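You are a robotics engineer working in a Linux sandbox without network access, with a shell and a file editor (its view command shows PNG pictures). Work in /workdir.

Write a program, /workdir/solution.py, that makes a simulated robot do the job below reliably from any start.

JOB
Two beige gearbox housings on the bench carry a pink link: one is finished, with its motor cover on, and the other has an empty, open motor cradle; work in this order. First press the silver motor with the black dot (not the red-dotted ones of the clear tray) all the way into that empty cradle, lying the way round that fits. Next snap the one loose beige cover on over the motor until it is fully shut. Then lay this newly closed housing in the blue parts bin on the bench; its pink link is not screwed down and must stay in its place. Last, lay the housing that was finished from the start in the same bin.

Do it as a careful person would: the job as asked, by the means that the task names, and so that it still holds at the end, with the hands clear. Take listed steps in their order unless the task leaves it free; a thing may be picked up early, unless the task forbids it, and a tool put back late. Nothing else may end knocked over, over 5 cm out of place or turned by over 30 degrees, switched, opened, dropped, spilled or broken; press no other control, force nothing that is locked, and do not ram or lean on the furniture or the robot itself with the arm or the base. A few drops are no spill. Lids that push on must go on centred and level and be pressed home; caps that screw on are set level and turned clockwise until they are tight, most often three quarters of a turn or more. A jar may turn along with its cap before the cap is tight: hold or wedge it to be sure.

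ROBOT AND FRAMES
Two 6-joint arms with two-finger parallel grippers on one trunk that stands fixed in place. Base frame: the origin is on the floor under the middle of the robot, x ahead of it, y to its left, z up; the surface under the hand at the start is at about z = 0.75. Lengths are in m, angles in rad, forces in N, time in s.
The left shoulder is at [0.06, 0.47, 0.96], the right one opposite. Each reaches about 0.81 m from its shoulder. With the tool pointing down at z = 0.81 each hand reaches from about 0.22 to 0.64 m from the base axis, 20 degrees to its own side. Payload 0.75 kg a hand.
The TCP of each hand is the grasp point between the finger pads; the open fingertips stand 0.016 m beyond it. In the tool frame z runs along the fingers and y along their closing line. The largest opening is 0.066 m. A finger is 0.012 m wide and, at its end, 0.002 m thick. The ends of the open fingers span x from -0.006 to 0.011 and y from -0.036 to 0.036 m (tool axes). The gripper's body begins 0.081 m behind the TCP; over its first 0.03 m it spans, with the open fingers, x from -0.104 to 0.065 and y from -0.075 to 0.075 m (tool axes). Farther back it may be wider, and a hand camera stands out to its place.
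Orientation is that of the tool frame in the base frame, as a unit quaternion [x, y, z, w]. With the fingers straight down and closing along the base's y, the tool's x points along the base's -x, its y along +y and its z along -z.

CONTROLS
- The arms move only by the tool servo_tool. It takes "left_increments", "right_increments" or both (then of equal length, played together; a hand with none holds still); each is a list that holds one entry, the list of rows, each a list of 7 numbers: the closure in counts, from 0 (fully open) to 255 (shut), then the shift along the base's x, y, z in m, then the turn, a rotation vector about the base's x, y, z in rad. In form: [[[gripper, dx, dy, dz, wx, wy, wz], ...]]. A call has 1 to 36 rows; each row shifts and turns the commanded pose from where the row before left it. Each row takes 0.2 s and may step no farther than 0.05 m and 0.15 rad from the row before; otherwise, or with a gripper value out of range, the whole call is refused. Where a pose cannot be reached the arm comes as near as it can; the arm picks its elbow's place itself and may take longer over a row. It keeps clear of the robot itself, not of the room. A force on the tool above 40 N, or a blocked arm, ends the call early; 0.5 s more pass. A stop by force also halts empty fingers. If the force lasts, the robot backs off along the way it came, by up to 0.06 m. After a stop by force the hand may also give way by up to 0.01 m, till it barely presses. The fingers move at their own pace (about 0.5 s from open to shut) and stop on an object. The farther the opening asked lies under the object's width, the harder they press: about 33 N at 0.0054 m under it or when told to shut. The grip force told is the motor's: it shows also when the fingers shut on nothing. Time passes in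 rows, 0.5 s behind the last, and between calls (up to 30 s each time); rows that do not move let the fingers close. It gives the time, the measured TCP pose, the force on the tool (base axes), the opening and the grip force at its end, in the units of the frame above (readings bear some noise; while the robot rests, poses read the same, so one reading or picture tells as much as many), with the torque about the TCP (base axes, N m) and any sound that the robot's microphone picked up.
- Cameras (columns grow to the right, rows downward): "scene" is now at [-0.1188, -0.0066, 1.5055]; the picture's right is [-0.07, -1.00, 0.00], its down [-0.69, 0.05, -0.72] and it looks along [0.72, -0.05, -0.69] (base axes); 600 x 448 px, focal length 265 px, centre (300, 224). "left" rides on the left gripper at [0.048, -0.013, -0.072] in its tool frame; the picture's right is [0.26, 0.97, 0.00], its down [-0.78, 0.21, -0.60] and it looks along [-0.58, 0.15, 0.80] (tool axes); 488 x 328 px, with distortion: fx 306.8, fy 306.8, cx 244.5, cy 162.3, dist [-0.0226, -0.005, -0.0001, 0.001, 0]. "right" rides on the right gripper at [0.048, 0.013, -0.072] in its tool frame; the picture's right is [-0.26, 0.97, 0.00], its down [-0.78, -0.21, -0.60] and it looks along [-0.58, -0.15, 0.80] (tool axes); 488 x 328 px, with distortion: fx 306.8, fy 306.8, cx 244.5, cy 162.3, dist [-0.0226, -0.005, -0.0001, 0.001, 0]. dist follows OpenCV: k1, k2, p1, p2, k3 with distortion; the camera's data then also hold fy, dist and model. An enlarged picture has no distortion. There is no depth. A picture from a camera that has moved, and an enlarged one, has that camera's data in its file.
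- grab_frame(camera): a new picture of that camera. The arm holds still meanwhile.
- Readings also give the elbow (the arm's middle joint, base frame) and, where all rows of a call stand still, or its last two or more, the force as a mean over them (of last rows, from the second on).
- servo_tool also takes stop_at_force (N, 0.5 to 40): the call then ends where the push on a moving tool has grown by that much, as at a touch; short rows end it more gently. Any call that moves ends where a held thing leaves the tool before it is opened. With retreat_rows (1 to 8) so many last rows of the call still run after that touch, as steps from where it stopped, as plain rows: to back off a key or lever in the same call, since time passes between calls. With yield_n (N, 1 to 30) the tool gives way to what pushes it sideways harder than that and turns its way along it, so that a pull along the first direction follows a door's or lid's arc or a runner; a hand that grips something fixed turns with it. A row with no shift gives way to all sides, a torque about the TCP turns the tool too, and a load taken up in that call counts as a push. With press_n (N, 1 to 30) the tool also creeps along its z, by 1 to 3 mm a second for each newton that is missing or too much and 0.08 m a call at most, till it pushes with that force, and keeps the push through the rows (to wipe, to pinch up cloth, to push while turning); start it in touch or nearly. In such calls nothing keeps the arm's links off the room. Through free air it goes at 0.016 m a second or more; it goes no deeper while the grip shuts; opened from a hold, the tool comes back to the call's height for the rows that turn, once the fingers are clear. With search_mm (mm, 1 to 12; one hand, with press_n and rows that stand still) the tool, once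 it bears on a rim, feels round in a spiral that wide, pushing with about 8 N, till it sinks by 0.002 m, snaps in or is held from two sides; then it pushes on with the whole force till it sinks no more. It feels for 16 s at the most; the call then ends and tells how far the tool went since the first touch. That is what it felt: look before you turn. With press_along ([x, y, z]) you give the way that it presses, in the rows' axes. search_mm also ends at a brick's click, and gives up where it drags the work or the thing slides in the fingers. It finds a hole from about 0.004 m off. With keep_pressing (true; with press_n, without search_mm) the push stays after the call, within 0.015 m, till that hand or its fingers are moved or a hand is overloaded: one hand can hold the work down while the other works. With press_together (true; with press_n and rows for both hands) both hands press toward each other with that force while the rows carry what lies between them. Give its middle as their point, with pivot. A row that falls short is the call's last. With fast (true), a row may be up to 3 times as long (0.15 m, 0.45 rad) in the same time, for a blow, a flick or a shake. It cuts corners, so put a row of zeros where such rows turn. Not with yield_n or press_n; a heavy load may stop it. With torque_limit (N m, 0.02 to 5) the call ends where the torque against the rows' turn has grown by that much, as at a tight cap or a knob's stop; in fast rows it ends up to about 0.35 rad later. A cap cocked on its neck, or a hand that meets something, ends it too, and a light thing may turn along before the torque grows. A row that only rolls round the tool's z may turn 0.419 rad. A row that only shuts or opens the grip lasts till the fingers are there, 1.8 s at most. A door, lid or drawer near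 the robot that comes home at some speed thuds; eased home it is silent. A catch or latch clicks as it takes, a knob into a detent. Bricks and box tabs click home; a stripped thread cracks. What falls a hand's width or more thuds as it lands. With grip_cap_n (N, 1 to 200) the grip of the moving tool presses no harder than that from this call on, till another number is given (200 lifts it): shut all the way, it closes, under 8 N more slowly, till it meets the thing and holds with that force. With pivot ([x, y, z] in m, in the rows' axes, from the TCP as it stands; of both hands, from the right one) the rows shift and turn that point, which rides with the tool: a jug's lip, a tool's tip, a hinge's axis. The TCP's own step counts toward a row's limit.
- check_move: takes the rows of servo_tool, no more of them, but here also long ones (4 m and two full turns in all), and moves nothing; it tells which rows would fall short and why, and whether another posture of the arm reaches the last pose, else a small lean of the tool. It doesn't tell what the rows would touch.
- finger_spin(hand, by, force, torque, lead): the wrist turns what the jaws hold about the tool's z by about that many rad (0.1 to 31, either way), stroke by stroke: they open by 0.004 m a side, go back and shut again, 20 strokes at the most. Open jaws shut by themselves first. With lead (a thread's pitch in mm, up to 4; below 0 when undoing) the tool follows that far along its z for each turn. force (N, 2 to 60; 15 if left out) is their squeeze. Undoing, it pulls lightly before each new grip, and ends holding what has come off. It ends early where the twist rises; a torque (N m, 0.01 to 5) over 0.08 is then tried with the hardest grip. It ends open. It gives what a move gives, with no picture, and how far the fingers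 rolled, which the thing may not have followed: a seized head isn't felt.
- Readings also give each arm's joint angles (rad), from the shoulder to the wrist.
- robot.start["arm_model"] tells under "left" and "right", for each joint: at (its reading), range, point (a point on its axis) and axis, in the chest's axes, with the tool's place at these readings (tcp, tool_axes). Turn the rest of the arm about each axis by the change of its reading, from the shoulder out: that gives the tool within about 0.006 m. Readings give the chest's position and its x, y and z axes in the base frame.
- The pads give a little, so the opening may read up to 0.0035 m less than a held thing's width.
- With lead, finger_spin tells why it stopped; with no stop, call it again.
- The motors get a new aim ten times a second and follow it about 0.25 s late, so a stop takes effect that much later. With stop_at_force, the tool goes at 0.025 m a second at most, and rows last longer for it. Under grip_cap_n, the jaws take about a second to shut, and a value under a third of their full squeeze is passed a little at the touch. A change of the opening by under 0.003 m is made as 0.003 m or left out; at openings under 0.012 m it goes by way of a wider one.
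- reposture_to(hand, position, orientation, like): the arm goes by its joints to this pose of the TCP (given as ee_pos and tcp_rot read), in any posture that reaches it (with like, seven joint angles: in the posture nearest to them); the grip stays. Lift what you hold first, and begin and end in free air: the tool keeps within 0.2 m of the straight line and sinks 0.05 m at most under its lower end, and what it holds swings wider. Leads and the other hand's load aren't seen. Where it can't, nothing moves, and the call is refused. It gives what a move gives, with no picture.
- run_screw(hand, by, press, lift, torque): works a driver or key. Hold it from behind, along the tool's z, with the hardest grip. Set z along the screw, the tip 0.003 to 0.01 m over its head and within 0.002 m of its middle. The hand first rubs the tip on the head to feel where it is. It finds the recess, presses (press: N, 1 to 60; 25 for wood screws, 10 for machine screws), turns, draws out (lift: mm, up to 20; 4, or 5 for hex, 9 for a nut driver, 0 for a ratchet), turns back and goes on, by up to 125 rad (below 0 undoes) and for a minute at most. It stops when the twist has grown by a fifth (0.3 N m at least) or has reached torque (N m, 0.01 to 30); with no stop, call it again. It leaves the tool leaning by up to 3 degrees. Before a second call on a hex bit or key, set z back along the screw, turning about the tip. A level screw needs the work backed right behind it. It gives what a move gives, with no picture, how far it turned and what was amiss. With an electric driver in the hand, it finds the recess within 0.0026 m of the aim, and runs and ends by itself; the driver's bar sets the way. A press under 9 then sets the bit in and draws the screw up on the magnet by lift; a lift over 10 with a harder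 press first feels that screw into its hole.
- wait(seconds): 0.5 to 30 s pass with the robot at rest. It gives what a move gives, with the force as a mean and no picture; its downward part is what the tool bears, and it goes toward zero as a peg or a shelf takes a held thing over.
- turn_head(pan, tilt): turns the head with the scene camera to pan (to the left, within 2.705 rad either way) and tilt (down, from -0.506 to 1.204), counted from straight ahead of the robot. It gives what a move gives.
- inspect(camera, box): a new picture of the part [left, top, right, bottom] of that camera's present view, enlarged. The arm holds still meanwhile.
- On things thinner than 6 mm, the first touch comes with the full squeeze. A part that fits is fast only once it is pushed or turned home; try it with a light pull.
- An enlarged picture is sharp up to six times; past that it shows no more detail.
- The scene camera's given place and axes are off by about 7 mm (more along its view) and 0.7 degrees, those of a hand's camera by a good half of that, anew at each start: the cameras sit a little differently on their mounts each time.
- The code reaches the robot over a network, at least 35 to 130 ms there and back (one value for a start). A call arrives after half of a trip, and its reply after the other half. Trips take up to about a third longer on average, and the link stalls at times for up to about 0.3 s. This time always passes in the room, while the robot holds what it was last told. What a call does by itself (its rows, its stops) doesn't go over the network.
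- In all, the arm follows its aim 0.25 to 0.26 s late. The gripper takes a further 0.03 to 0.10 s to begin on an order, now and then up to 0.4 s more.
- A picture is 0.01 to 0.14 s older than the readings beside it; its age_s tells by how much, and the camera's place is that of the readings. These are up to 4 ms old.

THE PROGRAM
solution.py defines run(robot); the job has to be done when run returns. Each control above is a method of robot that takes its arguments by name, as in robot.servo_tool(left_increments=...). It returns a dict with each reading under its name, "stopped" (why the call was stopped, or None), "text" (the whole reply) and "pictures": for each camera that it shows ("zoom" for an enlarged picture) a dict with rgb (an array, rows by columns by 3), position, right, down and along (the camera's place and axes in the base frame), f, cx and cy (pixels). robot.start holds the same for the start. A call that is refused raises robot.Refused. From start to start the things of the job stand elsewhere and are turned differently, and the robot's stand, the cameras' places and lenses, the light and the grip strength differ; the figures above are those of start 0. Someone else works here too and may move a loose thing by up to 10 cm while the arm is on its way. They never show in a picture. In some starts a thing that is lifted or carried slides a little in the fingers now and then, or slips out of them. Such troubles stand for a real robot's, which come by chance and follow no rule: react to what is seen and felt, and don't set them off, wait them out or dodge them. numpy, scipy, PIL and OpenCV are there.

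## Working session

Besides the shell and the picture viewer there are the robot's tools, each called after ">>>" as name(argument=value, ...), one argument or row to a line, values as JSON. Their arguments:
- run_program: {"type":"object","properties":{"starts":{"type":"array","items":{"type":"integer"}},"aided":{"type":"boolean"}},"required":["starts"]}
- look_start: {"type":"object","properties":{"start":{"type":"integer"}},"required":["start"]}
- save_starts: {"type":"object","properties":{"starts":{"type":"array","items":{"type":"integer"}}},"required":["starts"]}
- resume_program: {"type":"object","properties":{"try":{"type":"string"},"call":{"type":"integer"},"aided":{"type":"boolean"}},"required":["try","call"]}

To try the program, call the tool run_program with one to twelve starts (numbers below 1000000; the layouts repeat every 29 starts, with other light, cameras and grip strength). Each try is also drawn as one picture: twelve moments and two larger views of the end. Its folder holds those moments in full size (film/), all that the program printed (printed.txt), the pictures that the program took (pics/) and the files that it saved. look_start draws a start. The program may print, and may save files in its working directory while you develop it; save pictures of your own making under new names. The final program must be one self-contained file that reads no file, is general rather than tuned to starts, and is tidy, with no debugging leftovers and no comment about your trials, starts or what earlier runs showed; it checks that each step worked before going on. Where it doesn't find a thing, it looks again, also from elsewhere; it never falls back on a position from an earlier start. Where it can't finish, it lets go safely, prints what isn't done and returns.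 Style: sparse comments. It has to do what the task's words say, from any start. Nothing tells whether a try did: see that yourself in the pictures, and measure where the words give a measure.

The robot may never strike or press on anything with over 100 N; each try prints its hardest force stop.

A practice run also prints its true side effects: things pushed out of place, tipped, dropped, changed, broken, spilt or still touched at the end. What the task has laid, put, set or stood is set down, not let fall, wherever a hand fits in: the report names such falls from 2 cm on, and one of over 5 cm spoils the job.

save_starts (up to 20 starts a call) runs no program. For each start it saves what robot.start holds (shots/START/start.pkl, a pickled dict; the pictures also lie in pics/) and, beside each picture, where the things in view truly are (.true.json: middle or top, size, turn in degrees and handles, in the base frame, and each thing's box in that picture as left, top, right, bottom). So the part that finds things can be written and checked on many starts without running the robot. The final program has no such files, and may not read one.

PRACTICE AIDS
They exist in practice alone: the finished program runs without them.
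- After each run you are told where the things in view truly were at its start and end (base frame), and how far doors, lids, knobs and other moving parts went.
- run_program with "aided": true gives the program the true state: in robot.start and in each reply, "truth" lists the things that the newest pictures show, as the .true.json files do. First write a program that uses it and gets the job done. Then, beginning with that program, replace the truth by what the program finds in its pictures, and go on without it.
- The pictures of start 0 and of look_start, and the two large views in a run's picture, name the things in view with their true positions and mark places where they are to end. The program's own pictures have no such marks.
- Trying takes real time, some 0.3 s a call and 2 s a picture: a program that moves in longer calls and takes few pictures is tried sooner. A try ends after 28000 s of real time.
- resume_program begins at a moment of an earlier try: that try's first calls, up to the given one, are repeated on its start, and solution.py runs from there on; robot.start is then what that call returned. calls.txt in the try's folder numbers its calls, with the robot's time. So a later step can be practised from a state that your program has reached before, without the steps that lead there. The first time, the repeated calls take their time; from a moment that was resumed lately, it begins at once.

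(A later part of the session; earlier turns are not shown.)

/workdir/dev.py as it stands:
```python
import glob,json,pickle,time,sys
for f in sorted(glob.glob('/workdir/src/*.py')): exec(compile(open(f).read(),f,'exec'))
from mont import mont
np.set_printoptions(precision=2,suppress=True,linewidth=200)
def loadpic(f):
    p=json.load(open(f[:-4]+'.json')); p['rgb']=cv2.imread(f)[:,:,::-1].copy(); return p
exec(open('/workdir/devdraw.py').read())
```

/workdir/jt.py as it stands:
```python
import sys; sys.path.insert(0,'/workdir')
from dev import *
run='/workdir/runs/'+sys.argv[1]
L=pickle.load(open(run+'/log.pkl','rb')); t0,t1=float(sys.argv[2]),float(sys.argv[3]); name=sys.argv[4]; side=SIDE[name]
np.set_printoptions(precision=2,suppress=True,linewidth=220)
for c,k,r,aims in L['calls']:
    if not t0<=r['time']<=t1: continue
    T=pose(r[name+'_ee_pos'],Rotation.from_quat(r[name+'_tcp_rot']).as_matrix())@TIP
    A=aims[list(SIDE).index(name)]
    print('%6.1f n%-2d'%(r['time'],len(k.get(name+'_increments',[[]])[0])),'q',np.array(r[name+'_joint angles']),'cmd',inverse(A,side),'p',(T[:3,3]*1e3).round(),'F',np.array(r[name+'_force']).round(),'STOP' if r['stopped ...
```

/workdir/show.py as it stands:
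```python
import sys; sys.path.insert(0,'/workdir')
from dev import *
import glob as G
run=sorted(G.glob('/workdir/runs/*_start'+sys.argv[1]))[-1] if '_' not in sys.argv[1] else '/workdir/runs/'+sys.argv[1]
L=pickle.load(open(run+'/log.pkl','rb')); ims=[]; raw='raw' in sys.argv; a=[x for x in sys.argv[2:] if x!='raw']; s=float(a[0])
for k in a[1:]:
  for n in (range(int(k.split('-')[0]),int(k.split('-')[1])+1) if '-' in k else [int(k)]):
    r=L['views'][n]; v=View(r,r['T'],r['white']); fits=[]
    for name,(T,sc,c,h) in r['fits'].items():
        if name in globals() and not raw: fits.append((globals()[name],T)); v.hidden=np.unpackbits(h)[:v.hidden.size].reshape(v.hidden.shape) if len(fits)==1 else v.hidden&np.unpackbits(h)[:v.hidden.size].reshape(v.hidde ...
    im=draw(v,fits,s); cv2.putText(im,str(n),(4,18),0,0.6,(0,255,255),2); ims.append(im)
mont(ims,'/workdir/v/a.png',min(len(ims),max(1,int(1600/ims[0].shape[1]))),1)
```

>>> run_program(
  starts=[523,554,585,616,647,678,709,740],
)

```text
start 523: the program ran to its end; ended at 488 s after 264 calls; force stops 0; side effects: none; picture: runs/052_start523/film.png
truly, at the start (base frame, m): black-dotted motor middle [0.249, -0.078, 0.757], turned 157.0 degrees; motor cradle of the housing with a loose link top [0.349, -0.103, 0.752], turned 1.0 degrees; housing with a loose link middle [0.366, -0.139, 0.761], turned 1.0 degrees; pin bin top [0.52, -0.01, 0.754], turned 90.0 degrees; closed motor housing middle [0.316, 0.22, 0.761], turned -80.0 degrees; crank link middle [0.379, -0.122, 0.767], turned 1.0 degrees; washer-head screw middle [0.332, 0.219, 0.766], turned -80.0 degrees; crank link middle [0.335, 0.209, 0.767], turned -80.0 degrees; motor cover middle [0.357, 0.23, 0.767], turned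 -80.0 degrees; toy motor middle [0.349, 0.241, 0.759], turned -80.0 degrees; reject dish middle [0.49, -0.165, 0.762], turned 90.0 degrees; motor cover middle [0.37, 0.1, 0.756], turned 90.0 degrees; pin bin middle [0.52, -0.01, 0.787], turned 90.0 degrees; marker pen middle [0.56, -0.17, 0.759], turned 102.0 degrees; bare housing middle [0.511, 0.246, 0.761], turned 81.0 degrees; parts scale middle [0.545, -0.37, 0.759], turned 90.0 degrees
truly, at the end (base frame, m): black-dotted motor middle [0.504, -0.048, 0.763], turned 180.0 degrees; motor cradle of the housing with a loose link top [0.504, -0.048, 0.756], turned 180.0 degrees; housing with a loose link middle [0.489, -0.012, 0.765], turned 180.0 degrees; pin bin top [0.525, -0.009, 0.754], turned 90.0 degrees; closed motor housing middle [0.559, -0.008, 0.765], turned -179.0 degrees; bare housing middle [0.509, 0.497, 0.761], turned 94.0 degrees; bare housing middle [0.514, 0.565, 0.761], turned 87.0 degrees; parts scale middle [0.545, -0.37, 0.759], turned 90.0 degrees; screw tray middle [0.565, 0.375, 0.758], turned 93.0 degrees; ink pad middle [0.525, -0.625, 0.758], turned 90.0 degrees; rubber stamp middle [0.6, -0.52, 0.789], turned -180.0 degrees; bare housing middle [0.511, 0.246, 0.761], turned 81.0 degrees; reject dish middle [0.49, -0.165, 0.762], turned 90.0 degrees; parts scale tare button middle [0.631, -0.315, 0.769], slid to -0.0 (shut 0.0, open 0.002); screwdriver power supply middle [0.53, 0.79, 0.78], turned 90.0 degrees; marker pen middle [0.56, -0.17, 0.759], turned 102.0 degrees
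truly, parts that move: parts scale tare button slides from 0 (shut) to 2 (open) mm: -0 at the start, -0 to -0 on the way, -0 at the end

start 554: the program ran to its end; ended at 580 s after 386 calls; force stops 0; side effects: none; picture: runs/052_start554/film.png
truly, at the start (base frame, m): black-dotted motor middle [0.428, -0.084, 0.757], turned -148.0 degrees; motor cradle of the housing with a loose link top [0.339, -0.127, 0.752], turned -11.0 degrees; housing with a loose link middle [0.348, -0.166, 0.761], turned -11.0 degrees; pin bin top [0.57, -0.06, 0.754], turned 90.0 degrees; closed motor housing middle [0.292, 0.073, 0.761], turned 27.0 degrees; motor cover middle [0.271, 0.109, 0.767], turned 27.0 degrees; washer-head screw middle [0.288, 0.088, 0.766], turned 27.0 degrees; crank link middle [0.296, 0.094, 0.767], turned 27.0 degrees; toy motor middle [0.261, 0.098, 0.759], turned 27.0 degrees; crank link middle [0.364, -0.152, 0.767], turned -11.0 degrees; motor cover middle [0.42, 0.05, 0.756], turned 90.0 degrees; reject dish middle [0.54, -0.215, 0.762], turned 90.0 degrees; pin bin middle [0.57, -0.06, 0.787], turned 90.0 degrees; bare housing middle [0.561, 0.196, 0.761], turned 81.0 degrees; marker pen middle [0.61, -0.22, 0.759], turned 102.0 degrees
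truly, at the end (base frame, m): black-dotted motor middle [0.55, -0.102, 0.763], turned 179.0 degrees; motor cradle of the housing with a loose link top [0.55, -0.102, 0.756], turned 179.0 degrees; housing with a loose link middle [0.536, -0.065, 0.765], turned 179.0 degrees; pin bin top [0.571, -0.061, 0.754], turned 90.0 degrees; closed motor housing middle [0.612, -0.06, 0.765], turned -1.0 degrees; bare housing middle [0.559, 0.447, 0.761], turned 94.0 degrees; bare housing middle [0.564, 0.515, 0.761], turned 87.0 degrees; parts scale middle [0.595, -0.42, 0.759], turned 90.0 degrees; reject dish middle [0.54, -0.215, 0.762], turned 90.0 degrees; screw tray middle [0.615, 0.325, 0.758], turned 93.0 degrees; rubber stamp middle [0.65, -0.57, 0.789], turned -180.0 degrees; ink pad middle [0.575, -0.675, 0.758], turned 90.0 degrees; screwdriver power supply middle [0.58, 0.74, 0.78], turned 90.0 degrees; bare housing middle [0.561, 0.196, 0.761], turned 81.0 degrees; marker pen middle [0.61, -0.22, 0.759], turned 102.0 degrees
truly, parts that move: parts scale tare button slides from 0 (shut) to 2 (open) mm: -0 at the start, -0 to -0 on the way, -0 at the end

start 585: the program ran to its end; ended at 446 s after 285 calls; force stops 0; side effects: none; picture: runs/052_start585/film.png
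truly, at the start (base frame, m): black-dotted motor middle [0.321, 0.016, 0.757], turned 17.0 degrees; motor cradle of the housing with a loose link top [0.299, -0.184, 0.752], turned -132.0 degrees; housing with a loose link middle [0.262, -0.171, 0.761], turned -132.0 degrees; pin bin top [0.555, 0.052, 0.754], turned -169.0 degrees; closed motor housing middle [0.278, 0.245, 0.761], turned -62.0 degrees; motor cover middle [0.314, 0.267, 0.767], turned -62.0 degrees; motor cover middle [0.42, 0.1, 0.756], turned 90.0 degrees; bare housing middle [0.561, 0.246, 0.761], turned 81.0 degrees; reject dish middle [0.54, -0.165, 0.762], turned 90.0 degrees; pin bin middle [0.555, 0.052, 0.787], turned -169.0 degrees; marker pen middle [0.61, -0.17, 0.759], turned 102.0 degrees; screw tray middle [0.615, 0.375, 0.758], turned 93.0 degrees; bare housing middle [0.559, 0.498, 0.761], turned 94.0 degrees; parts scale middle [0.595, -0.37, 0.759], turned 90.0 degrees
truly, at the end (base frame, m): motor cradle of the housing with a loose link top [0.59, 0.035, 0.756], turned -81.0 degrees; housing with a loose link middle [0.558, 0.013, 0.765], turned -81.0 degrees; pin bin top [0.553, 0.051, 0.754], turned -169.0 degrees; closed motor housing middle [0.547, 0.085, 0.765], turned -79.0 degrees; bare housing middle [0.559, 0.498, 0.761], turned 94.0 degrees; bare housing middle [0.564, 0.565, 0.761], turned 87.0 degrees; parts scale middle [0.595, -0.37, 0.759], turned 90.0 degrees; screw tray middle [0.615, 0.375, 0.758], turned 93.0 degrees; ink pad middle [0.575, -0.625, 0.758], turned 90.0 degrees; rubber stamp middle [0.65, -0.52, 0.789], turned -180.0 degrees; bare housing middle [0.561, 0.246, 0.761], turned 81.0 degrees; reject dish middle [0.54, -0.165, 0.762], turned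 90.0 degrees; parts scale tare button middle [0.681, -0.315, 0.769], slid to -0.0 (shut 0.0, open 0.002); screwdriver power supply middle [0.58, 0.79, 0.78], turned 90.0 degrees
truly, parts that move: parts scale tare button slides from 0 (shut) to 2 (open) mm: -0 at the start, -0 to -0 on the way, -0 at the end

start 616: the program ran to its end; ended at 572 s after 377 calls; force stops 0; side effects: none; picture: runs/052_start616/film.png
truly, at the start (base frame, m): black-dotted motor middle [0.309, 0.007, 0.757], turned 110.0 degrees; motor cradle of the housing with a loose link top [0.248, -0.094, 0.752], turned 54.0 degrees; housing with a loose link middle [0.287, -0.102, 0.761], turned 54.0 degrees; pin bin top [0.52, -0.01, 0.754], turned 90.0 degrees; closed motor housing middle [0.285, 0.276, 0.761], turned -167.0 degrees; reject dish middle [0.49, -0.165, 0.762], turned 90.0 degrees; pin bin middle [0.52, -0.01, 0.787], turned 90.0 degrees; motor cover middle [0.296, 0.237, 0.767], turned -167.0 degrees; marker pen middle [0.56, -0.17, 0.759], turned 102.0 degrees; washer-head screw middle [0.285, 0.261, 0.766], turned -167.0 degrees; crank link middle [0.275, 0.257, 0.767], turned -167.0 degrees; toy motor middle [0.308, 0.245, 0.759], turned -167.0 degrees; motor cover middle [0.37, 0.1, 0.756], turned 90.0 degrees; parts scale middle [0.545, -0.37, 0.759], turned 90.0 degrees; bare housing middle [0.511, 0.246, 0.761], turned 81.0 degrees; toy motor middle [0.675, -0.144, 0.772], turned 91.0 degrees
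truly, at the end (base frame, m): black-dotted motor middle [0.498, -0.048, 0.763], turned 179.0 degrees; motor cradle of the housing with a loose link top [0.498, -0.048, 0.756], turned 179.0 degrees; housing with a loose link middle [0.483, -0.012, 0.765], turned 179.0 degrees; pin bin top [0.518, -0.009, 0.754], turned 89.0 degrees; closed motor housing middle [0.559, -0.012, 0.765], turned -1.0 degrees; bare housing middle [0.509, 0.497, 0.761], turned 94.0 degrees; bare housing middle [0.514, 0.565, 0.761], turned 87.0 degrees; parts scale middle [0.545, -0.37, 0.759], turned 90.0 degrees; screw tray middle [0.565, 0.375, 0.758], turned 93.0 degrees; ink pad middle [0.525, -0.625, 0.758], turned 90.0 degrees; rubber stamp middle [0.6, -0.52, 0.789], turned -180.0 degrees; bare housing middle [0.511, 0.246, 0.761], turned 81.0 degrees; parts scale tare button middle [0.631, -0.315, 0.769], slid to -0.0 (shut 0.0, open 0.002); reject dish middle [0.49, -0.165, 0.762], turned 90.0 degrees; screwdriver power supply middle [0.53, 0.79, 0.78], turned 90.0 degrees; grease tin middle [0.68, 0.57, 0.76], turned 90.0 degrees
truly, parts that move: parts scale tare button slides from 0 (shut) to 2 (open) mm: -0 at the start, -0 to -0 on the way, -0 at the end

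start 647: the program ran to its end; ended at 419 s after 270 calls; force stops 0; side effects: none; picture: runs/052_start647/film.png
truly, at the start (base frame, m): black-dotted motor middle [0.449, 0.001, 0.757], turned 86.0 degrees; motor cradle of the housing with a loose link top [0.282, -0.059, 0.752], turned -160.0 degrees; housing with a loose link middle [0.255, -0.031, 0.761], turned -160.0 degrees; pin bin top [0.572, 0.073, 0.754], turned 174.0 degrees; closed motor housing middle [0.409, 0.352, 0.761], turned 136.0 degrees; motor cover middle [0.382, 0.321, 0.767], turned 136.0 degrees; washer-head screw middle [0.396, 0.343, 0.766], turned 136.0 degrees; crank link middle [0.388, 0.35, 0.767], turned 136.0 degrees; toy motor middle [0.396, 0.316, 0.759], turned 136.0 degrees; reject dish middle [0.54, -0.115, 0.762], turned 90.0 degrees; motor cover middle [0.42, 0.15, 0.756], turned 90.0 degrees; bare housing middle [0.561, 0.296, 0.761], turned 81.0 degrees; marker pen middle [0.61, -0.12, 0.759], turned 102.0 degrees; pin bin middle [0.572, 0.073, 0.787], turned 174.0 degrees; screw tray middle [0.615, 0.425, 0.758], turned 93.0 degrees; parts scale middle [0.595, -0.32, 0.759], turned 90.0 degrees
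truly, at the end (base frame, m): black-dotted motor middle [0.53, 0.094, 0.763], turned 84.0 degrees; motor cradle of the housing with a loose link top [0.53, 0.094, 0.756], turned 84.0 degrees; housing with a loose link middle [0.568, 0.105, 0.765], turned 84.0 degrees; pin bin top [0.569, 0.069, 0.754], turned 174.0 degrees; closed motor housing middle [0.564, 0.035, 0.765], turned -96.0 degrees; bare housing middle [0.559, 0.548, 0.761], turned 94.0 degrees; bare housing middle [0.564, 0.615, 0.761], turned 87.0 degrees; ink pad middle [0.575, -0.575, 0.758], turned 90.0 degrees; screw tray middle [0.615, 0.425, 0.758], turned 93.0 degrees; bare housing middle [0.561, 0.296, 0.761], turned 81.0 degrees; parts scale middle [0.595, -0.32, 0.759], turned 90.0 degrees; rubber stamp middle [0.65, -0.47, 0.789], turned -180.0 degrees; reject dish middle [0.54, -0.115, 0.762], turned 90.0 degrees

start 678: the program ran to its end; ended at 544 s after 337 calls; force stops 0; side effects: none; picture: runs/052_start678/film.png
truly, at the start (base frame, m): black-dotted motor middle [0.433, -0.057, 0.757], turned 69.0 degrees; motor cradle of the housing with a loose link top [0.395, -0.274, 0.752], turned 173.0 degrees; housing with a loose link middle [0.383, -0.237, 0.761], turned 173.0 degrees; pin bin top [0.571, 0.067, 0.754], turned 176.0 degrees; closed motor housing middle [0.288, 0.271, 0.761], turned -126.0 degrees; motor cover middle [0.323, 0.249, 0.767], turned -126.0 degrees; crank link middle [0.294, 0.251, 0.767], turned -126.0 degrees; washer-head screw middle [0.299, 0.26, 0.766], turned -126.0 degrees; motor cover middle [0.42, 0.1, 0.756], turned 90.0 degrees; toy motor middle [0.327, 0.263, 0.759], turned -126.0 degrees; crank link middle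 [0.368, -0.251, 0.767], turned 173.0 degrees; pin bin middle [0.571, 0.067, 0.787], turned 176.0 degrees; bare housing middle [0.561, 0.246, 0.761], turned 81.0 degrees; reject dish middle [0.54, -0.165, 0.762], turned 90.0 degrees; marker pen middle [0.61, -0.17, 0.759], turned 102.0 degrees
truly, at the end (base frame, m): black-dotted motor middle [0.6, 0.043, 0.763], turned -93.0 degrees; motor cradle of the housing with a loose link top [0.6, 0.043, 0.756], turned -94.0 degrees; housing with a loose link middle [0.563, 0.03, 0.765], turned -94.0 degrees; pin bin top [0.569, 0.066, 0.754], turned 176.0 degrees; closed motor housing middle [0.573, 0.101, 0.765], turned -94.0 degrees; bare housing middle [0.559, 0.498, 0.761], turned 94.0 degrees; bare housing middle [0.564, 0.565, 0.761], turned 87.0 degrees; parts scale middle [0.595, -0.37, 0.759], turned 90.0 degrees; ink pad middle [0.575, -0.625, 0.758], turned 90.0 degrees; screw tray middle [0.615, 0.375, 0.758], turned 93.0 degrees; rubber stamp middle [0.65, -0.52, 0.789], turned -180.0 degrees; bare housing middle [0.561, 0.246, 0.761], turned 81.0 degrees; reject dish middle [0.54, -0.165, 0.762], turned 90.0 degrees; parts scale tare button middle [0.681, -0.315, 0.769], slid to -0.0 (shut 0.0, open 0.002)
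truly, parts that move: parts scale tare button slides from 0 (shut) to 2 (open) mm: -0 at the start, -0 to -0 on the way, -0 at the end

start 709: the program ran to its end; ended at 1618 s after 1153 calls; force stops 0; side effects: none; picture: runs/052_start709/film.png
truly, at the start (base frame, m): black-dotted motor middle [0.373, -0.12, 0.757], turned -75.0 degrees; motor cradle of the housing with a loose link top [0.259, -0.24, 0.752], turned 128.0 degrees; housing with a loose link middle [0.278, -0.206, 0.761], turned 128.0 degrees; pin bin top [0.57, -0.06, 0.754], turned 90.0 degrees; closed motor housing middle [0.309, 0.141, 0.761], turned 150.0 degrees; motor cover middle [0.291, 0.104, 0.767], turned 150.0 degrees; motor cover middle [0.42, 0.05, 0.756], turned 90.0 degrees; reject dish middle [0.54, -0.215, 0.762], turned 90.0 degrees; marker pen middle [0.61, -0.22, 0.759], turned 102.0 degrees; bare housing middle [0.561, 0.196, 0.761], turned 81.0 degrees; parts scale middle [0.595, -0.42, 0.759], turned 90.0 degrees; pin bin middle [0.57, -0.06, 0.787], turned 90.0 degrees; parts scale tare button middle [0.681, -0.365, 0.769], slid to -0.0 (shut 0.0, open 0.002); toy motor middle [0.727, -0.244, 0.772], turned 91.0 degrees; toy motor middle [0.726, -0.219, 0.772], turned 92.0 degrees; toy motor middle [0.725, -0.194, 0.772], turned 91.0 degrees
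truly, at the end (base frame, m): black-dotted motor middle [0.291, -0.173, 0.774], turned 111.0 degrees; motor cradle of the housing with a loose link top [0.298, -0.171, 0.774], turned 111.0 degrees; housing with a loose link middle [0.284, -0.159, 0.81], turned 111.0 degrees; pin bin top [0.57, -0.063, 0.754], turned 90.0 degrees; closed motor housing middle [0.309, 0.141, 0.761], turned 150.0 degrees; motor cover middle [0.283, -0.227, 0.756], turned -176.0 degrees; bare housing middle [0.559, 0.447, 0.761], turned 94.0 degrees; bare housing middle [0.564, 0.515, 0.761], turned 87.0 degrees; parts scale middle [0.595, -0.42, 0.759], turned 90.0 degrees; crank link middle [0.289, 0.134, 0.767], turned 150.0 degrees; reject dish middle [0.54, -0.215, 0.762], turned 90.0 degrees; screw tray middle [0.615, 0.325, 0.758], turned 93.0 degrees; rubber stamp middle [0.65, -0.57, 0.789], turned -180.0 degrees; motor cover middle [0.291, 0.104, 0.767], turned 150.0 degrees; ink pad middle [0.575, -0.675, 0.758], turned 90.0 degrees; screwdriver power supply middle [0.58, 0.74, 0.78], turned 90.0 degrees
truly, parts that move: parts scale tare button slides from 0 (shut) to 2 (open) mm: -0 at the start, -0 to -0 on the way, -0 at the end; supply switch slides from 0 (shut) to 9 (open) mm: 9 at the start, 9 to 9 on the way, 9 at the end

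start 740: the program ran to its end; ended at 428 s after 271 calls; force stops 0; side effects: none; picture: runs/052_start740/film.png
truly, at the start (base frame, m): black-dotted motor middle [0.447, -0.157, 0.757], turned -34.0 degrees; motor cradle of the housing with a loose link top [0.248, -0.17, 0.752], turned 77.0 degrees; housing with a loose link middle [0.287, -0.162, 0.761], turned 77.0 degrees; pin bin top [0.577, -0.003, 0.754], turned 5.0 degrees; closed motor housing middle [0.324, 0.194, 0.761], turned -106.0 degrees; crank link middle [0.336, 0.177, 0.767], turned -106.0 degrees; washer-head screw middle [0.338, 0.187, 0.766], turned -106.0 degrees; motor cover middle [0.365, 0.185, 0.767], turned -106.0 degrees; toy motor middle [0.363, 0.199, 0.759], turned -106.0 degrees; motor cover middle [0.42, 0.05, 0.756], turned 90.0 degrees; bare housing middle [0.561, 0.196, 0.761], turned 81.0 degrees; pin bin middle [0.577, -0.003, 0.787], turned 5.0 degrees; reject dish middle [0.54, -0.215, 0.762], turned 90.0 degrees; screw tray middle [0.615, 0.325, 0.758], turned 93.0 degrees; marker pen middle [0.61, -0.22, 0.759], turned 102.0 degrees
truly, at the end (base frame, m): black-dotted motor middle [0.611, -0.019, 0.763], turned -85.0 degrees; motor cradle of the housing with a loose link top [0.611, -0.019, 0.756], turned -85.0 degrees; housing with a loose link middle [0.577, -0.038, 0.765], turned -85.0 degrees; pin bin top [0.575, -0.003, 0.754], turned 5.0 degrees; closed motor housing middle [0.569, 0.028, 0.765], turned -85.0 degrees; bare housing middle [0.559, 0.447, 0.761], turned 94.0 degrees; bare housing middle [0.564, 0.515, 0.761], turned 87.0 degrees; parts scale middle [0.595, -0.42, 0.759], turned 90.0 degrees; reject dish middle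 [0.54, -0.215, 0.762], turned 90.0 degrees; screw tray middle [0.615, 0.325, 0.758], turned 93.0 degrees; rubber stamp middle [0.65, -0.57, 0.789], turned -180.0 degrees; ink pad middle [0.575, -0.675, 0.758], turned 90.0 degrees; screwdriver power supply middle [0.58, 0.74, 0.78], turned 90.0 degrees; bare housing middle [0.561, 0.196, 0.761], turned 81.0 degrees; parts scale tare button middle [0.681, -0.365, 0.769], slid to -0.0 (shut 0.0, open 0.002); marker pen middle [0.61, -0.22, 0.759], turned 102.0 degrees
truly, parts that move: parts scale tare button slides from 0 (shut) to 2 (open) mm: -0 at the start, -0 to -0 on the way, -0 at the end
```

```bash
cd /workdir && python3 sm.py 523 554 585 616 647 678 709 740; grep -h '!! stopped' runs/052*/log.txt | cut -c1-110
```

```text
== 523 488 s: 
  83 sight TROUBLE the motor is not where it was v21 MOTOR 0.23/66 103:T-mot g(1.2 0.3 6.8 y-0.8) tips(14.5 23.4 764.5) rel(0.0228 764.8) ex-m(0.1 0.1 0.4 p0.1 0.93/322) <snap> ex-m(0. 0. -0.9 p0.2 0.92/339) 169:T-cov Ll 206:T-cov ex-c(-0.1 -1. -0.3 p0.7 0.96/70) <snap> ex-c(0.2 -0.1 -0.1 p0.6 0.94/70) 282:T-hou 
  284 fetch_bin TROUBLE the right arm stopped: stopped in row 5 (right hand): the held thing left the tool; the comm 325:T-hou Lr 355:T-blu slide 388:T-hou Lr 434:T-fin Ll 471:T-blu slide
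== 554 579 s: 101:T-mot Lr 133:T-mot g(1.3 0.2 6.3 y-1.3) tips(13.8 23.5 765.2) rel(0.0228 766.1) ex-m(-0.2 0.3 0.3 p0.4 0.94/234) <snap> ex-m(-0. 0.4 -0.8 p0.3 0.96/251) 200:T-cov Ll 247:T-cov ex-c(0.4 -0.4 -0.3 p0.4 0.94/79) <snap> ex-c(0. -0.1 -0.5 p0.3 1.00/66) 316:T-hou Lr 357:T-blu slide 386:T-hou Lr 434:T-fin 
  437 stow_finished TROUBLE the right arm stopped: stopped in row 6 (right hand): the held thing left the tool; the  476:T-fin 
  479 stow_finished TROUBLE the right arm stopped: stopped in row 5 (right hand): the held thing left the tool; the  523:T-fin Lr 565:T-blu slide
== 585 446 s: 107:T-mot g(-1.7 0.2 8.3 y1.) out g(-0.9 -0.2 5.4 y-0.2) tips(13.4 25.4 764.3) rel(0.0226 764.9) ex-m(0.1 0. 1.1 p0.2 0.98/253) <snap> ex-m(0.1 0.2 -0.4 p0.5 0.95/257) 199:T-cov Ll 250:T-cov ex-c(0.1 -0.2 -0.5 p0.3 0.98/85) <snap> ex-c(-0.1 -0.1 -0.4 p0.3 0.93/86) 308:T-blu slide 347:T-hou Lr 394:T-fin Ll 429:T-blu slide
== 616 572 s: 92:T-hou Lr 126:T-mot g(0.7 0.3 7.3 y-0.9) out g(0.5 0.3 6.6 y-0.5) tips(13.8 24.1 766.4) rel(0.0227 767.0) ex-m(0.1 0.4 0.5 p-0.1 1.00/217) <snap> ex-m(0.1 0.4 -0.8 p0.2 0.95/274) 229:T-cov 
  263 line_up TROUBLE the left hand does not get to its place v41 COVER 0.83/267 HOUSING_OPEN 0.96/79 out Ll 311:T-cov ex-c(-0.1 0.1 -0.3 p0.7 0.92/88) <snap> ex-c(-0. 0.1 -0.4 p0.8 0.94/87) 393:T-hou Lr 426:T-blu slide 456:T-hou Lr 506:T-fin Ll 555:T-blu slide
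== 647 419 s: 
  78 sight TROUBLE the motor is not where it was v20 MOTOR 0.16/282 101:T-mot g(0.5 -0.2 4.9 y0.5) tips(12.2 24.0 762.7) rel(0.0229 765.4) ex-m(-0. 0.3 0.7 p0.5 0.94/294) <snap> ex-m(0.1 -0.1 -0.8 p-0.4 0.90/302) 173:T-cov ex-c(0.2 -0.7 -0.7 p0. 1.00/38) <snap> ex-c(-0.2 -0.1 -0.8 p-0.7 1.00/81) 285:T-blu slide 326:T-hou Ll 361:T-fin Ll 403:T-blu slide
== 678 543 s: 
  85 sight TROUBLE the motor is not where it was v20 MOTOR 0.03/136 125:T-mot rel(0.0228 758.2) Ll 155:T-mot g(-1.1 -0. 7.1 y0.7) out g(1.3 -0.1 6.4 y1.7) tips(14.0 23.5 764.4) rel(0.0228 764.6) ex-m(-0.1 0.4 0.4 p-0. 0.94/235) <snap> ex-m(-0. 0.1 -0.7 p-0.2 0.93/252) 257:T-cov 
  264 lay TROUBLE the left arm stopped: stopped in row 4 (left hand): the held thing left the tool; the commanded po 287:T-cov ex-c(0. -0.4 -0.7 p-0.2 0.95/74) <snap> ex-c(0. -0. -0.8 p-0.2 0.92/77) 363:T-blu slide 403:T-hou Lr 448:T-fin 
  451 stow_finished TROUBLE the left arm stopped: stopped in row 5 (left hand): the held thing left the tool; the co 490:T-fin Ll 527:T-blu slide
== 709 1617 s: 
  64 sight TROUBLE the finished housing is not where it was v22 HOUSING_SHUT 0.52/493 103:T-hou Lr 126:T-mot g(-1.5 0.1 7.3 y0.6) out g(1.9 0.1 7.4 y-0.9) out g(-0.4 0. 6. y0.6) tips(14.5 24.9 764.9) rel(0.0228 764.9) ex-m(0. 0.2 0.4 p0.1 0.93/275) <snap> ex-m(-0. 0. -0.8 p0.1 0.94/292) 236:T-cov Ll 272:T-cov ex-c(-0.4 -0.7 -1.1 p-0.7 1.00/90) <snap> ex-c(-0.1 0.1 -1.1 p-0.4 1.00/87) 344:T-blu slide 375:T-hou 
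  379 glance TROUBLE the blue bin is not where it was v71 BIN 0.14/337 <pop> 
  387 lay TROUBLE the right arm stopped: stopped in row 5 (right hand): the held thing left the tool; the commanded  
  539 stow_fresh TROUBLE FRESH is not to be seen v148 HOUSING_SHUT 0.58/512 
  684 stow_fresh TROUBLE FRESH is not to be seen v225 HOUSING_SHUT 0.57/512 
  835 stow_fresh TROUBLE FRESH is not to be seen v304 HOUSING_SHUT 0.57/512 
  984 stow_fresh TROUBLE FRESH is not to be seen v382 HOUSING_SHUT 0.56/512 
  1133 stow_fresh TROUBLE FRESH is not to be seen v460 HOUSING_SHUT 0.57/512 
  1281 stow_fresh TROUBLE FRESH is not to be seen v536 HOUSING_SHUT 0.57/512 
  1428 stow_fresh TROUBLE FRESH is not to be seen v612 HOUSING_SHUT 0.57/512 
  1576 stow_fresh TROUBLE FRESH is not to be seen v688 HOUSING_SHUT 0.57/512 1603:T-blu slide 
  1617.7 Not done: lay the newly closed housing in the bin; lay the finished housing in the bin; put t
== 740 428 s: 88:T-mot g(-1.5 0.3 6.8 y-0.) tips(14.7 26.1 765.0) rel(0.0228 765.2) ex-m(-0.1 -0. 0.3 p-0.1 0.96/290) <snap> ex-m(0.1 0.2 -0.8 p0.2 0.94/300) 161:T-cov Ll 195:T-cov ex-c(0.3 -0.9 -0.7 p0.9 1.00/71) <snap> ex-c(0.1 0.3 -0.9 p1. 0.99/76) 278:T-blu slide 317:T-hou Lr 364:T-fin Ll 410:T-blu slide
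 284.1 !! stopped in row 5 (right hand): the held thing left the tool; the commanded pose is now the measured 
 436.4 !! stopped in row 6 (right hand): the held thing left the tool; the commanded pose is now the measured 
 478.7 !! stopped in row 5 (right hand): the held thing left the tool; the commanded pose is now the measured 
 263.2 !! stopped in row 4 (left hand): the held thing left the tool; the commanded pose is now the measured o
 451.0 !! stopped in row 5 (left hand): the held thing left the tool; the commanded pose is now the measured o
 387.2 !! stopped in row 5 (right hand): the held thing left the tool; the commanded pose is now the measured 
```

```bash
cd /workdir && awk '$1>=335 && $1<=395' runs/052_start709/log.txt | cut -c1-190; python3 jt.py 052_start709 374 390 right; python3 show.py 709 0.8 66-73 raw
```

```text
 344.0 take blue bin width 0.0029 hold (0.8 98.5 59.7 | 178.1 t7.2) 
 351.3 let_go 0.0238 z 810.6 
 353.1 sight right blue bin (414.3 -68.0 750.0 | 90.2 t0.0) v66 BIN 1.00/49 
 353.1 slide_bin (415.5 -68.1 750.0 | 89.9 t0.0) -> (414.3 -68.0 750.0 | 90.2 t0.0) 
 353.1 fetch_bin DONE cpu 2.3
 353.1 glance (412.4 -70.1 750.0 | 90.4 t0.6) v67 BIN 0.51/337 
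 353.1 route housing  right cost 2.1 tilt 0 mk 0 w52 -> (379.3 -72.1 754.0 | -179.8 t0.0) last=True 
 360.2 sight right blue bin (414.3 -68.8 749.6 | 90.2 t0.1) v68 BIN 1.00/70 
 360.2 route housing  right cost 2.1 tilt 0 mk 0 w52 -> (379.3 -72.9 753.6 | -179.8 t0.0) last=True 
 363.6 sight right housing  (292.2 -237.4 749.7 | 177.8 t0.3) v69 HOUSING_SHUT 0.95/345 
 368.1 sight right housing  (292.2 -237.6 749.8 | 177.6 t0.5) v70 HOUSING_SHUT 0.89/235 
 375.3 take housing  width 0.0509 hold (-0.7 -12.3 5.3 | 164.5 t0.4) 
 379.3 glance TROUBLE the blue bin is not where it was v71 BIN 0.14/337
 379.3 stow_fresh TROUBLE the blue bin is not where it was v71 BIN 0.14/337
 379.3 the blue bin is not where it was
 387.2 !! stopped in row 5 (right hand): the held thing left the tool; the commanded pose is now the measured one ['heard: pop']
 387.9 lay TROUBLE the right arm stopped: stopped in row 5 (right hand): the held thing left the tool; the commanded pose is now the measured one v71 BIN 0.14/337
 387.9 recover TROUBLE the right arm stopped: stopped in row 5 (right hand): the held thing left the tool; the commanded pose is now the measured one v71 BIN 0.14/337
 387.9 the right arm stopped: stopped in row 5 (right hand): the held thing left the tool; the commanded pose is now the measured one
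 389.3 let_go 0.0566 z 786.8 
 392.7 identify blue bin False  v72  
 392.7 identify finished housing True (321.2 130.6 750.0 | 150.3 t0.0) v73 HOUSING_SHUT 0.92/511 HOUSING_OPEN 0.55/529 
 392.7 identify housing with the loose link False  v73 HOUSING_SHUT 0.92/511 HOUSING_OPEN 0.55/529 
 392.7 identify blue bin True (454.0 28.7 750.0 | 69.0 t0.0) v74 BIN 0.84/411 
 392.7 identify housing with the loose link False  v77 HOUSING_SHUT 0.59/513 cpu 2.5
 375.3 n4  q [ 0.86  0.37  0.    2.17  0.01  0.58 -0.69] cmd [ 0.86  0.35  2.16  0.01  0.58 -0.7 ] p [ 282. -216.  755.] F [-2. -3.  1.] 
 379.3 n17 q [ 0.93  0.67  0.    1.22  0.01  1.23 -0.67] cmd [ 0.94  0.65  1.22  0.01  1.23 -0.66] p [369. -52. 847.] F [-2. -4. -1.] 
 381.0 n5  q [ 0.94  0.66  0.    1.2   0.    1.27 -0.66] cmd [ 0.94  0.63  1.19  0.01  1.27 -0.66] p [369. -52. 858.] F [ 1.  0. -3.] 
 383.9 n12 q [ 0.86  0.13  0.    2.09  0.01  0.89 -0.69] cmd [ 0.86  0.11  2.1   0.01  0.88 -0.69] p [ 282. -212.  852.] F [ 6.  6. -0.] 
 385.1 n3  q [ 0.86  0.12  0.    2.11  0.01  0.89 -0.69] cmd [ 0.86  0.1   2.1   0.01  0.89 -0.69] p [ 280. -215.  852.] F [4. 4. 0.] 
 387.2 n9  q [ 0.85  0.28  0.    2.16  0.01  0.68 -0.7 ] cmd [ 0.86  0.32  2.17  0.01  0.6  -0.69] p [ 282. -218.  786.] F [-6. -6. -1.] STOP
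 387.9 n0  q [ 0.85  0.28  0.    2.16  0.01  0.68 -0.7 ] cmd [ 0.85  0.28  2.16  0.01  0.68 -0.7 ] p [ 282. -218.  787.] F [-0. -0. -3.] 
 389.3 n2  q [ 0.85  0.28  0.    2.16  0.01  0.68 -0.7 ] cmd [ 0.85  0.26  2.16  0.01  0.68 -0.7 ] p [ 282. -218.  787.] F [ 0.  0. -2.] 
```

View /workdir/v/a.png

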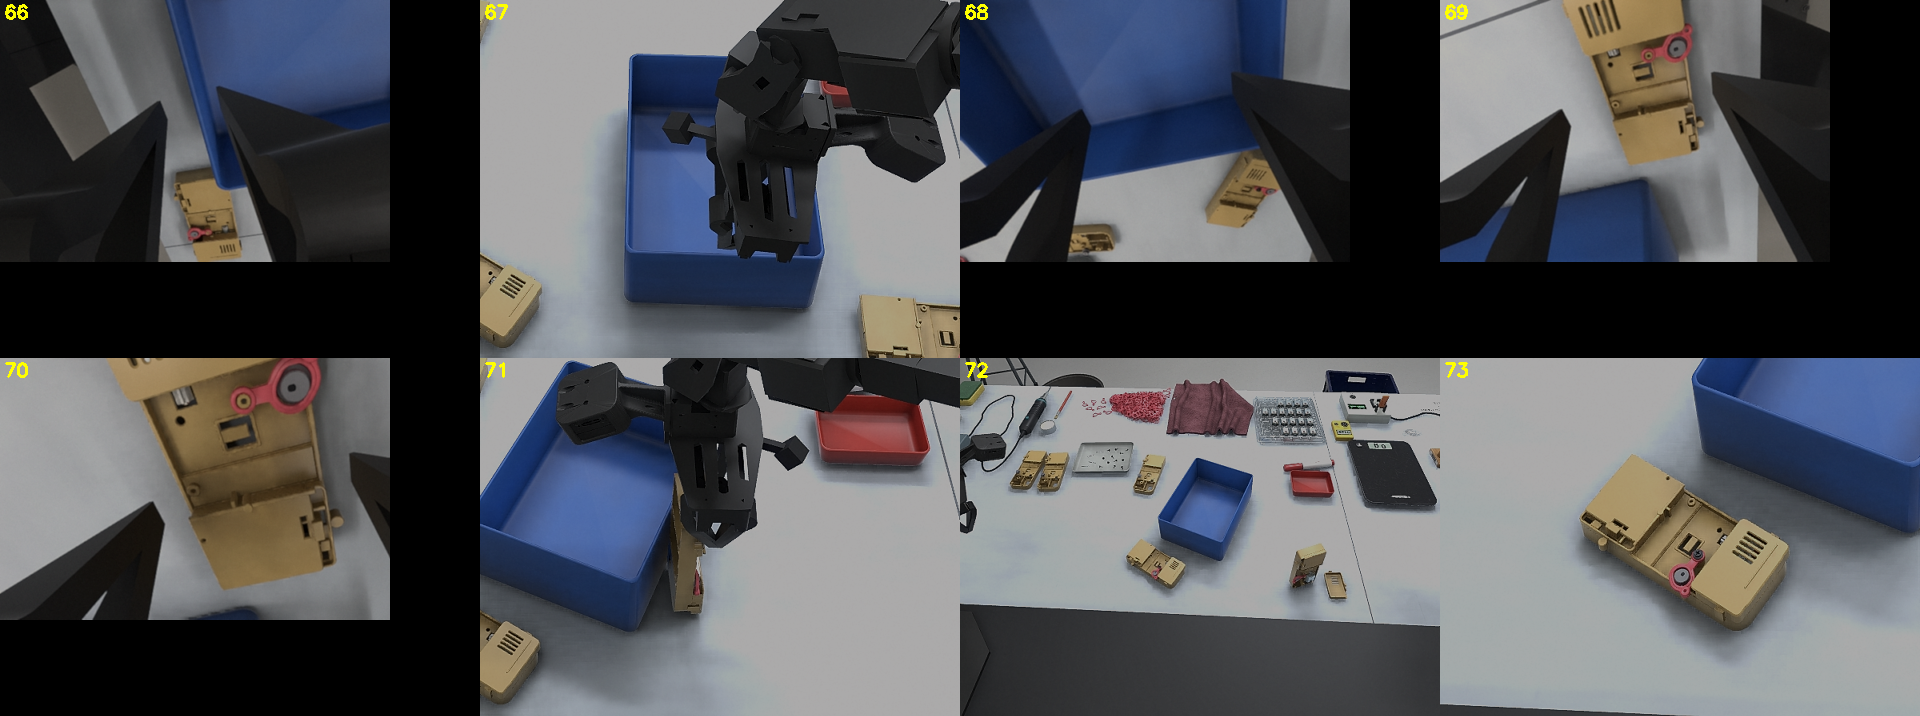

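```bash
cd /workdir && grep -n " 37[5-9]\.[0-9] s" runs/052_start709/calls.txt; grep "true_up" runs/052_start709/log.txt; sed -n 1,125p src/c_fit.py; grep -n "def pose" -A8 src/a_geom.py; grep -n "^def \|^BIN_\|^[A-Z_, ]* = " src/a_geom.py src/d_models.py | cut -c1-150
```

```text
260:260 375.3 s servo_tool
261:261 379.3 s servo_tool
262:262 379.3 s inspect
  50.0 true_up right [-0.09 -0.14 -0.22 -0.57  1.4   1.04] [11.76 -5.45 -1.05] 
  82.1 true_up left [ 0.53  0.28 -0.1  -2.2  -3.21 -4.49] [ -1.73 -10.     0.17] 


# ---------------------------------------------------------------- fitting edge models to pictures

YELLOW, BRIGHT, ORANGE, CONTRAST, BLUE = range(5)


class Model:
    """Edge samples in mm. Seen from outside, an edge has the higher value of its channel on its left."""

    def __init__(self, step, hull):
        self.step, self.hull, self.parts = step, hull, []

    def edge(self, points, channel=YELLOW, face=UP, limb=False, weight=1.0):
        P = np.asarray(points, float)
        run = np.r_[0, np.cumsum(np.linalg.norm(np.diff(P, axis=0), axis=1))]
        n = max(1, round(run[-1] / self.step))
        at = lambda s: np.column_stack([np.interp(s, run, P[:, k]) for k in range(3)])
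        s = (np.arange(n) + 0.5) * run[-1] / n
        along = at(s + 0.05) - at(s - 0.05)
        along /= np.linalg.norm(along, axis=1)[:, None]
        faces = face(at(s), along) if callable(face) else np.tile(face, (n, 1))
        self.parts.append((at(s) * MM, along, faces, np.full(n, channel), np.full(n, limb), np.full(n, weight)))

    def done(self, scale=1.0):
        self.X, self.along, self.face, self.channel, self.limb, self.weight = map(np.concatenate, zip(*self.parts))
        self.X, self.centre = scale * self.X, self.hull.mean(0)
        return self

    def unsigned(self):
        """The same edges, for any background."""
        other = copy.copy(self)
        other.channel = np.full_like(self.channel, CONTRAST)
        return other

    def bleached(self):
        """The same edges, where glare has turned a beige top white."""
        other = copy.copy(self)
        other.channel = np.where((self.channel == YELLOW) & (self.face[:, 2] > 0.9), BRIGHT, self.channel)
        return other


def outward(X, along):
    return np.cross(along, UP)


def arc(x, y, z, r, a0=0, a1=360):
    a = np.radians(np.linspace(a0, a1, 25))
    return np.column_stack([x + r * np.cos(a), y + r * np.sin(a), np.full(25, z)])


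def oblong(x0, x1, y0, y1, z, r=0.01):
    P = np.vstack([arc(x1 - r, y1 - r, z, r, 0, 90), arc(x0 + r, y1 - r, z, r, 90, 180),
                   arc(x0 + r, y0 + r, z, r, 180, 270), arc(x1 - r, y0 + r, z, r, 270, 360)])
    return np.vstack([P, P[:1]])


class Camera:
    def __init__(self, T, f, c, size):
        self.T, self.f, self.c, self.size = T, f, c, size

    def project(self, X):
        Y = apply(inv(self.T), X)
        return self.c + self.f * Y[..., :2] / np.maximum(Y[..., 2:], 1e-3)

    def ray(self, uv):
        return self.T[:3, :3] @ np.r_[(np.asarray(uv) - self.c) / self.f, 1]

    def on_level(self, uv, z):
        d = self.ray(uv)
        return self.T[:3, 3] + d * (z - self.T[2, 3]) / d[2]

    def scale(self, X):
        return self.f / max(apply(inv(self.T), X)[2], 0.02)


class View(Camera):
    """An undistorted picture, white-balanced on the bench."""

    def __init__(self, picture, T=None, white=None):
        rgb = picture["rgb"].astype(np.float32)
        if T is None:
            T = pose(picture["position"], frame(picture["right"], picture["down"], picture["along"]))
        super().__init__(T, picture["f"], np.array([picture["cx"], picture["cy"]]) - 0.5, np.array(rgb.shape[1::-1]))
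        self.white = bench_white(rgb) if white is None else white
        self.rgb = rgb / self.white
        r, g, b = self.rgb.transpose(2, 0, 1)
        self.planes = np.dstack([1.6 * (0.75 * g + 0.25 * r - b), (r + g + b) / 3, r - b, b - r])
        self.hidden = np.zeros(rgb.shape[:2], np.uint8)
        self.blurs = {}

    def outline(self, X):
        return cv2.convexHull(np.clip(self.project(X), -9000, 9000).round().astype(np.int32))

    def mask(self, hulls, margin=0):
        m = np.zeros_like(self.hidden)
        for X in hulls:
            cv2.fillConvexPoly(m, self.outline(X), 1)
            if margin:
                cv2.polylines(m, [self.outline(X)], True, 1, max(1, int(2 * margin * self.scale(X.mean(0)))))
        return m

    def without(self, hulls, margin=0.7 * MM):
        other = copy.copy(self)
        other.hidden = self.hidden | self.mask(hulls, margin)
        return other

    def shows(self, uv):
        i = np.clip(uv.round().astype(int), 0, self.size - 1)
        return np.all((uv > 2) & (uv < self.size - 3), axis=-1) & (self.hidden[i[..., 1], i[..., 0]] == 0)

    def blurred(self, sigma):
        sigma = 0.7 * 1.5 ** max(0, round(np.log(max(sigma, 0.7) / 0.7) / np.log(1.5)))
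        if sigma not in self.blurs:
            self.blurs[sigma] = cv2.GaussianBlur(self.planes, (0, 0), sigma)
        return self.blurs[sigma], sigma

    def colour(self, X):
        uv = self.project(X)
        return sample(self.rgb, uv[None])[0][self.shows(uv)]


def bench_white(rgb):
    px = rgb[::4, ::4].reshape(-1, 3)
    level = px.mean(1)
49:def pose(p=(0, 0, 0), R=None):
50-    T = np.eye(4)
51-    T[:3, 3] = p
52-    if R is not None:
53-        T[:3, :3] = R
54-    return T
55-
56-
57-def inv(T):
src/a_geom.py:11:MM = 0.001
src/a_geom.py:12:BENCH = 0.75
src/a_geom.py:13:UP = np.array([0.0, 0.0, 1.0])
src/a_geom.py:26:def rot(v):
src/a_geom.py:30:def rotvec(R):
src/a_geom.py:34:def rx(a):
src/a_geom.py:39:def ry(a):
src/a_geom.py:44:def rz(a):
src/a_geom.py:49:def pose(p=(0, 0, 0), R=None):
src/a_geom.py:50:    T = np.eye(4)
src/a_geom.py:57:def inv(T):
src/a_geom.py:61:def apply(T, X):
src/a_geom.py:65:def shifted(T, d):
src/a_geom.py:69:def raised(T, h):
src/a_geom.py:73:def lying(x, y, yaw):
src/a_geom.py:77:def yaw_of(T):
src/a_geom.py:81:def tilt_of(T):
src/a_geom.py:85:def levelled(T):
src/a_geom.py:89:def norm(v):
src/a_geom.py:93:def wrap(a):
src/a_geom.py:97:def frame(x, y, z):
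src/a_geom.py:102:def box_corners(x, y, z):
src/d_models.py:5:MOTOR_SEAT = pose(np.array([-13, 39, 2]) * MM)
src/d_models.py:6:COVER_SEAT = pose(np.array([0, 42.3, 9.76]) * MM)
src/d_models.py:7:BIN_HALF, BIN_RIM, BIN_WALL, BIN_FLOOR = np.array([75, 100]), 75, 3, 4
src/d_models.py:10:def cover_top(m, offset=(0, 0, 0)):
src/d_models.py:16:def cover_model():
src/d_models.py:25:def housing_model(cradle=False, cover=False):
src/d_models.py:58:def motor_model():
src/d_models.py:85:def bin_model():
src/d_models.py:93:def fingertip_model(width):
src/d_models.py:104:def finger_hulls(width):
src/d_models.py:113:HOUSING_OPEN, HOUSING_SHUT = housing_model(cradle=True), housing_model(cover=True)
src/d_models.py:114:HOUSING_BASE, COVER, MOTOR, BIN = housing_model(), cover_model(), motor_model(), bin_model()
```

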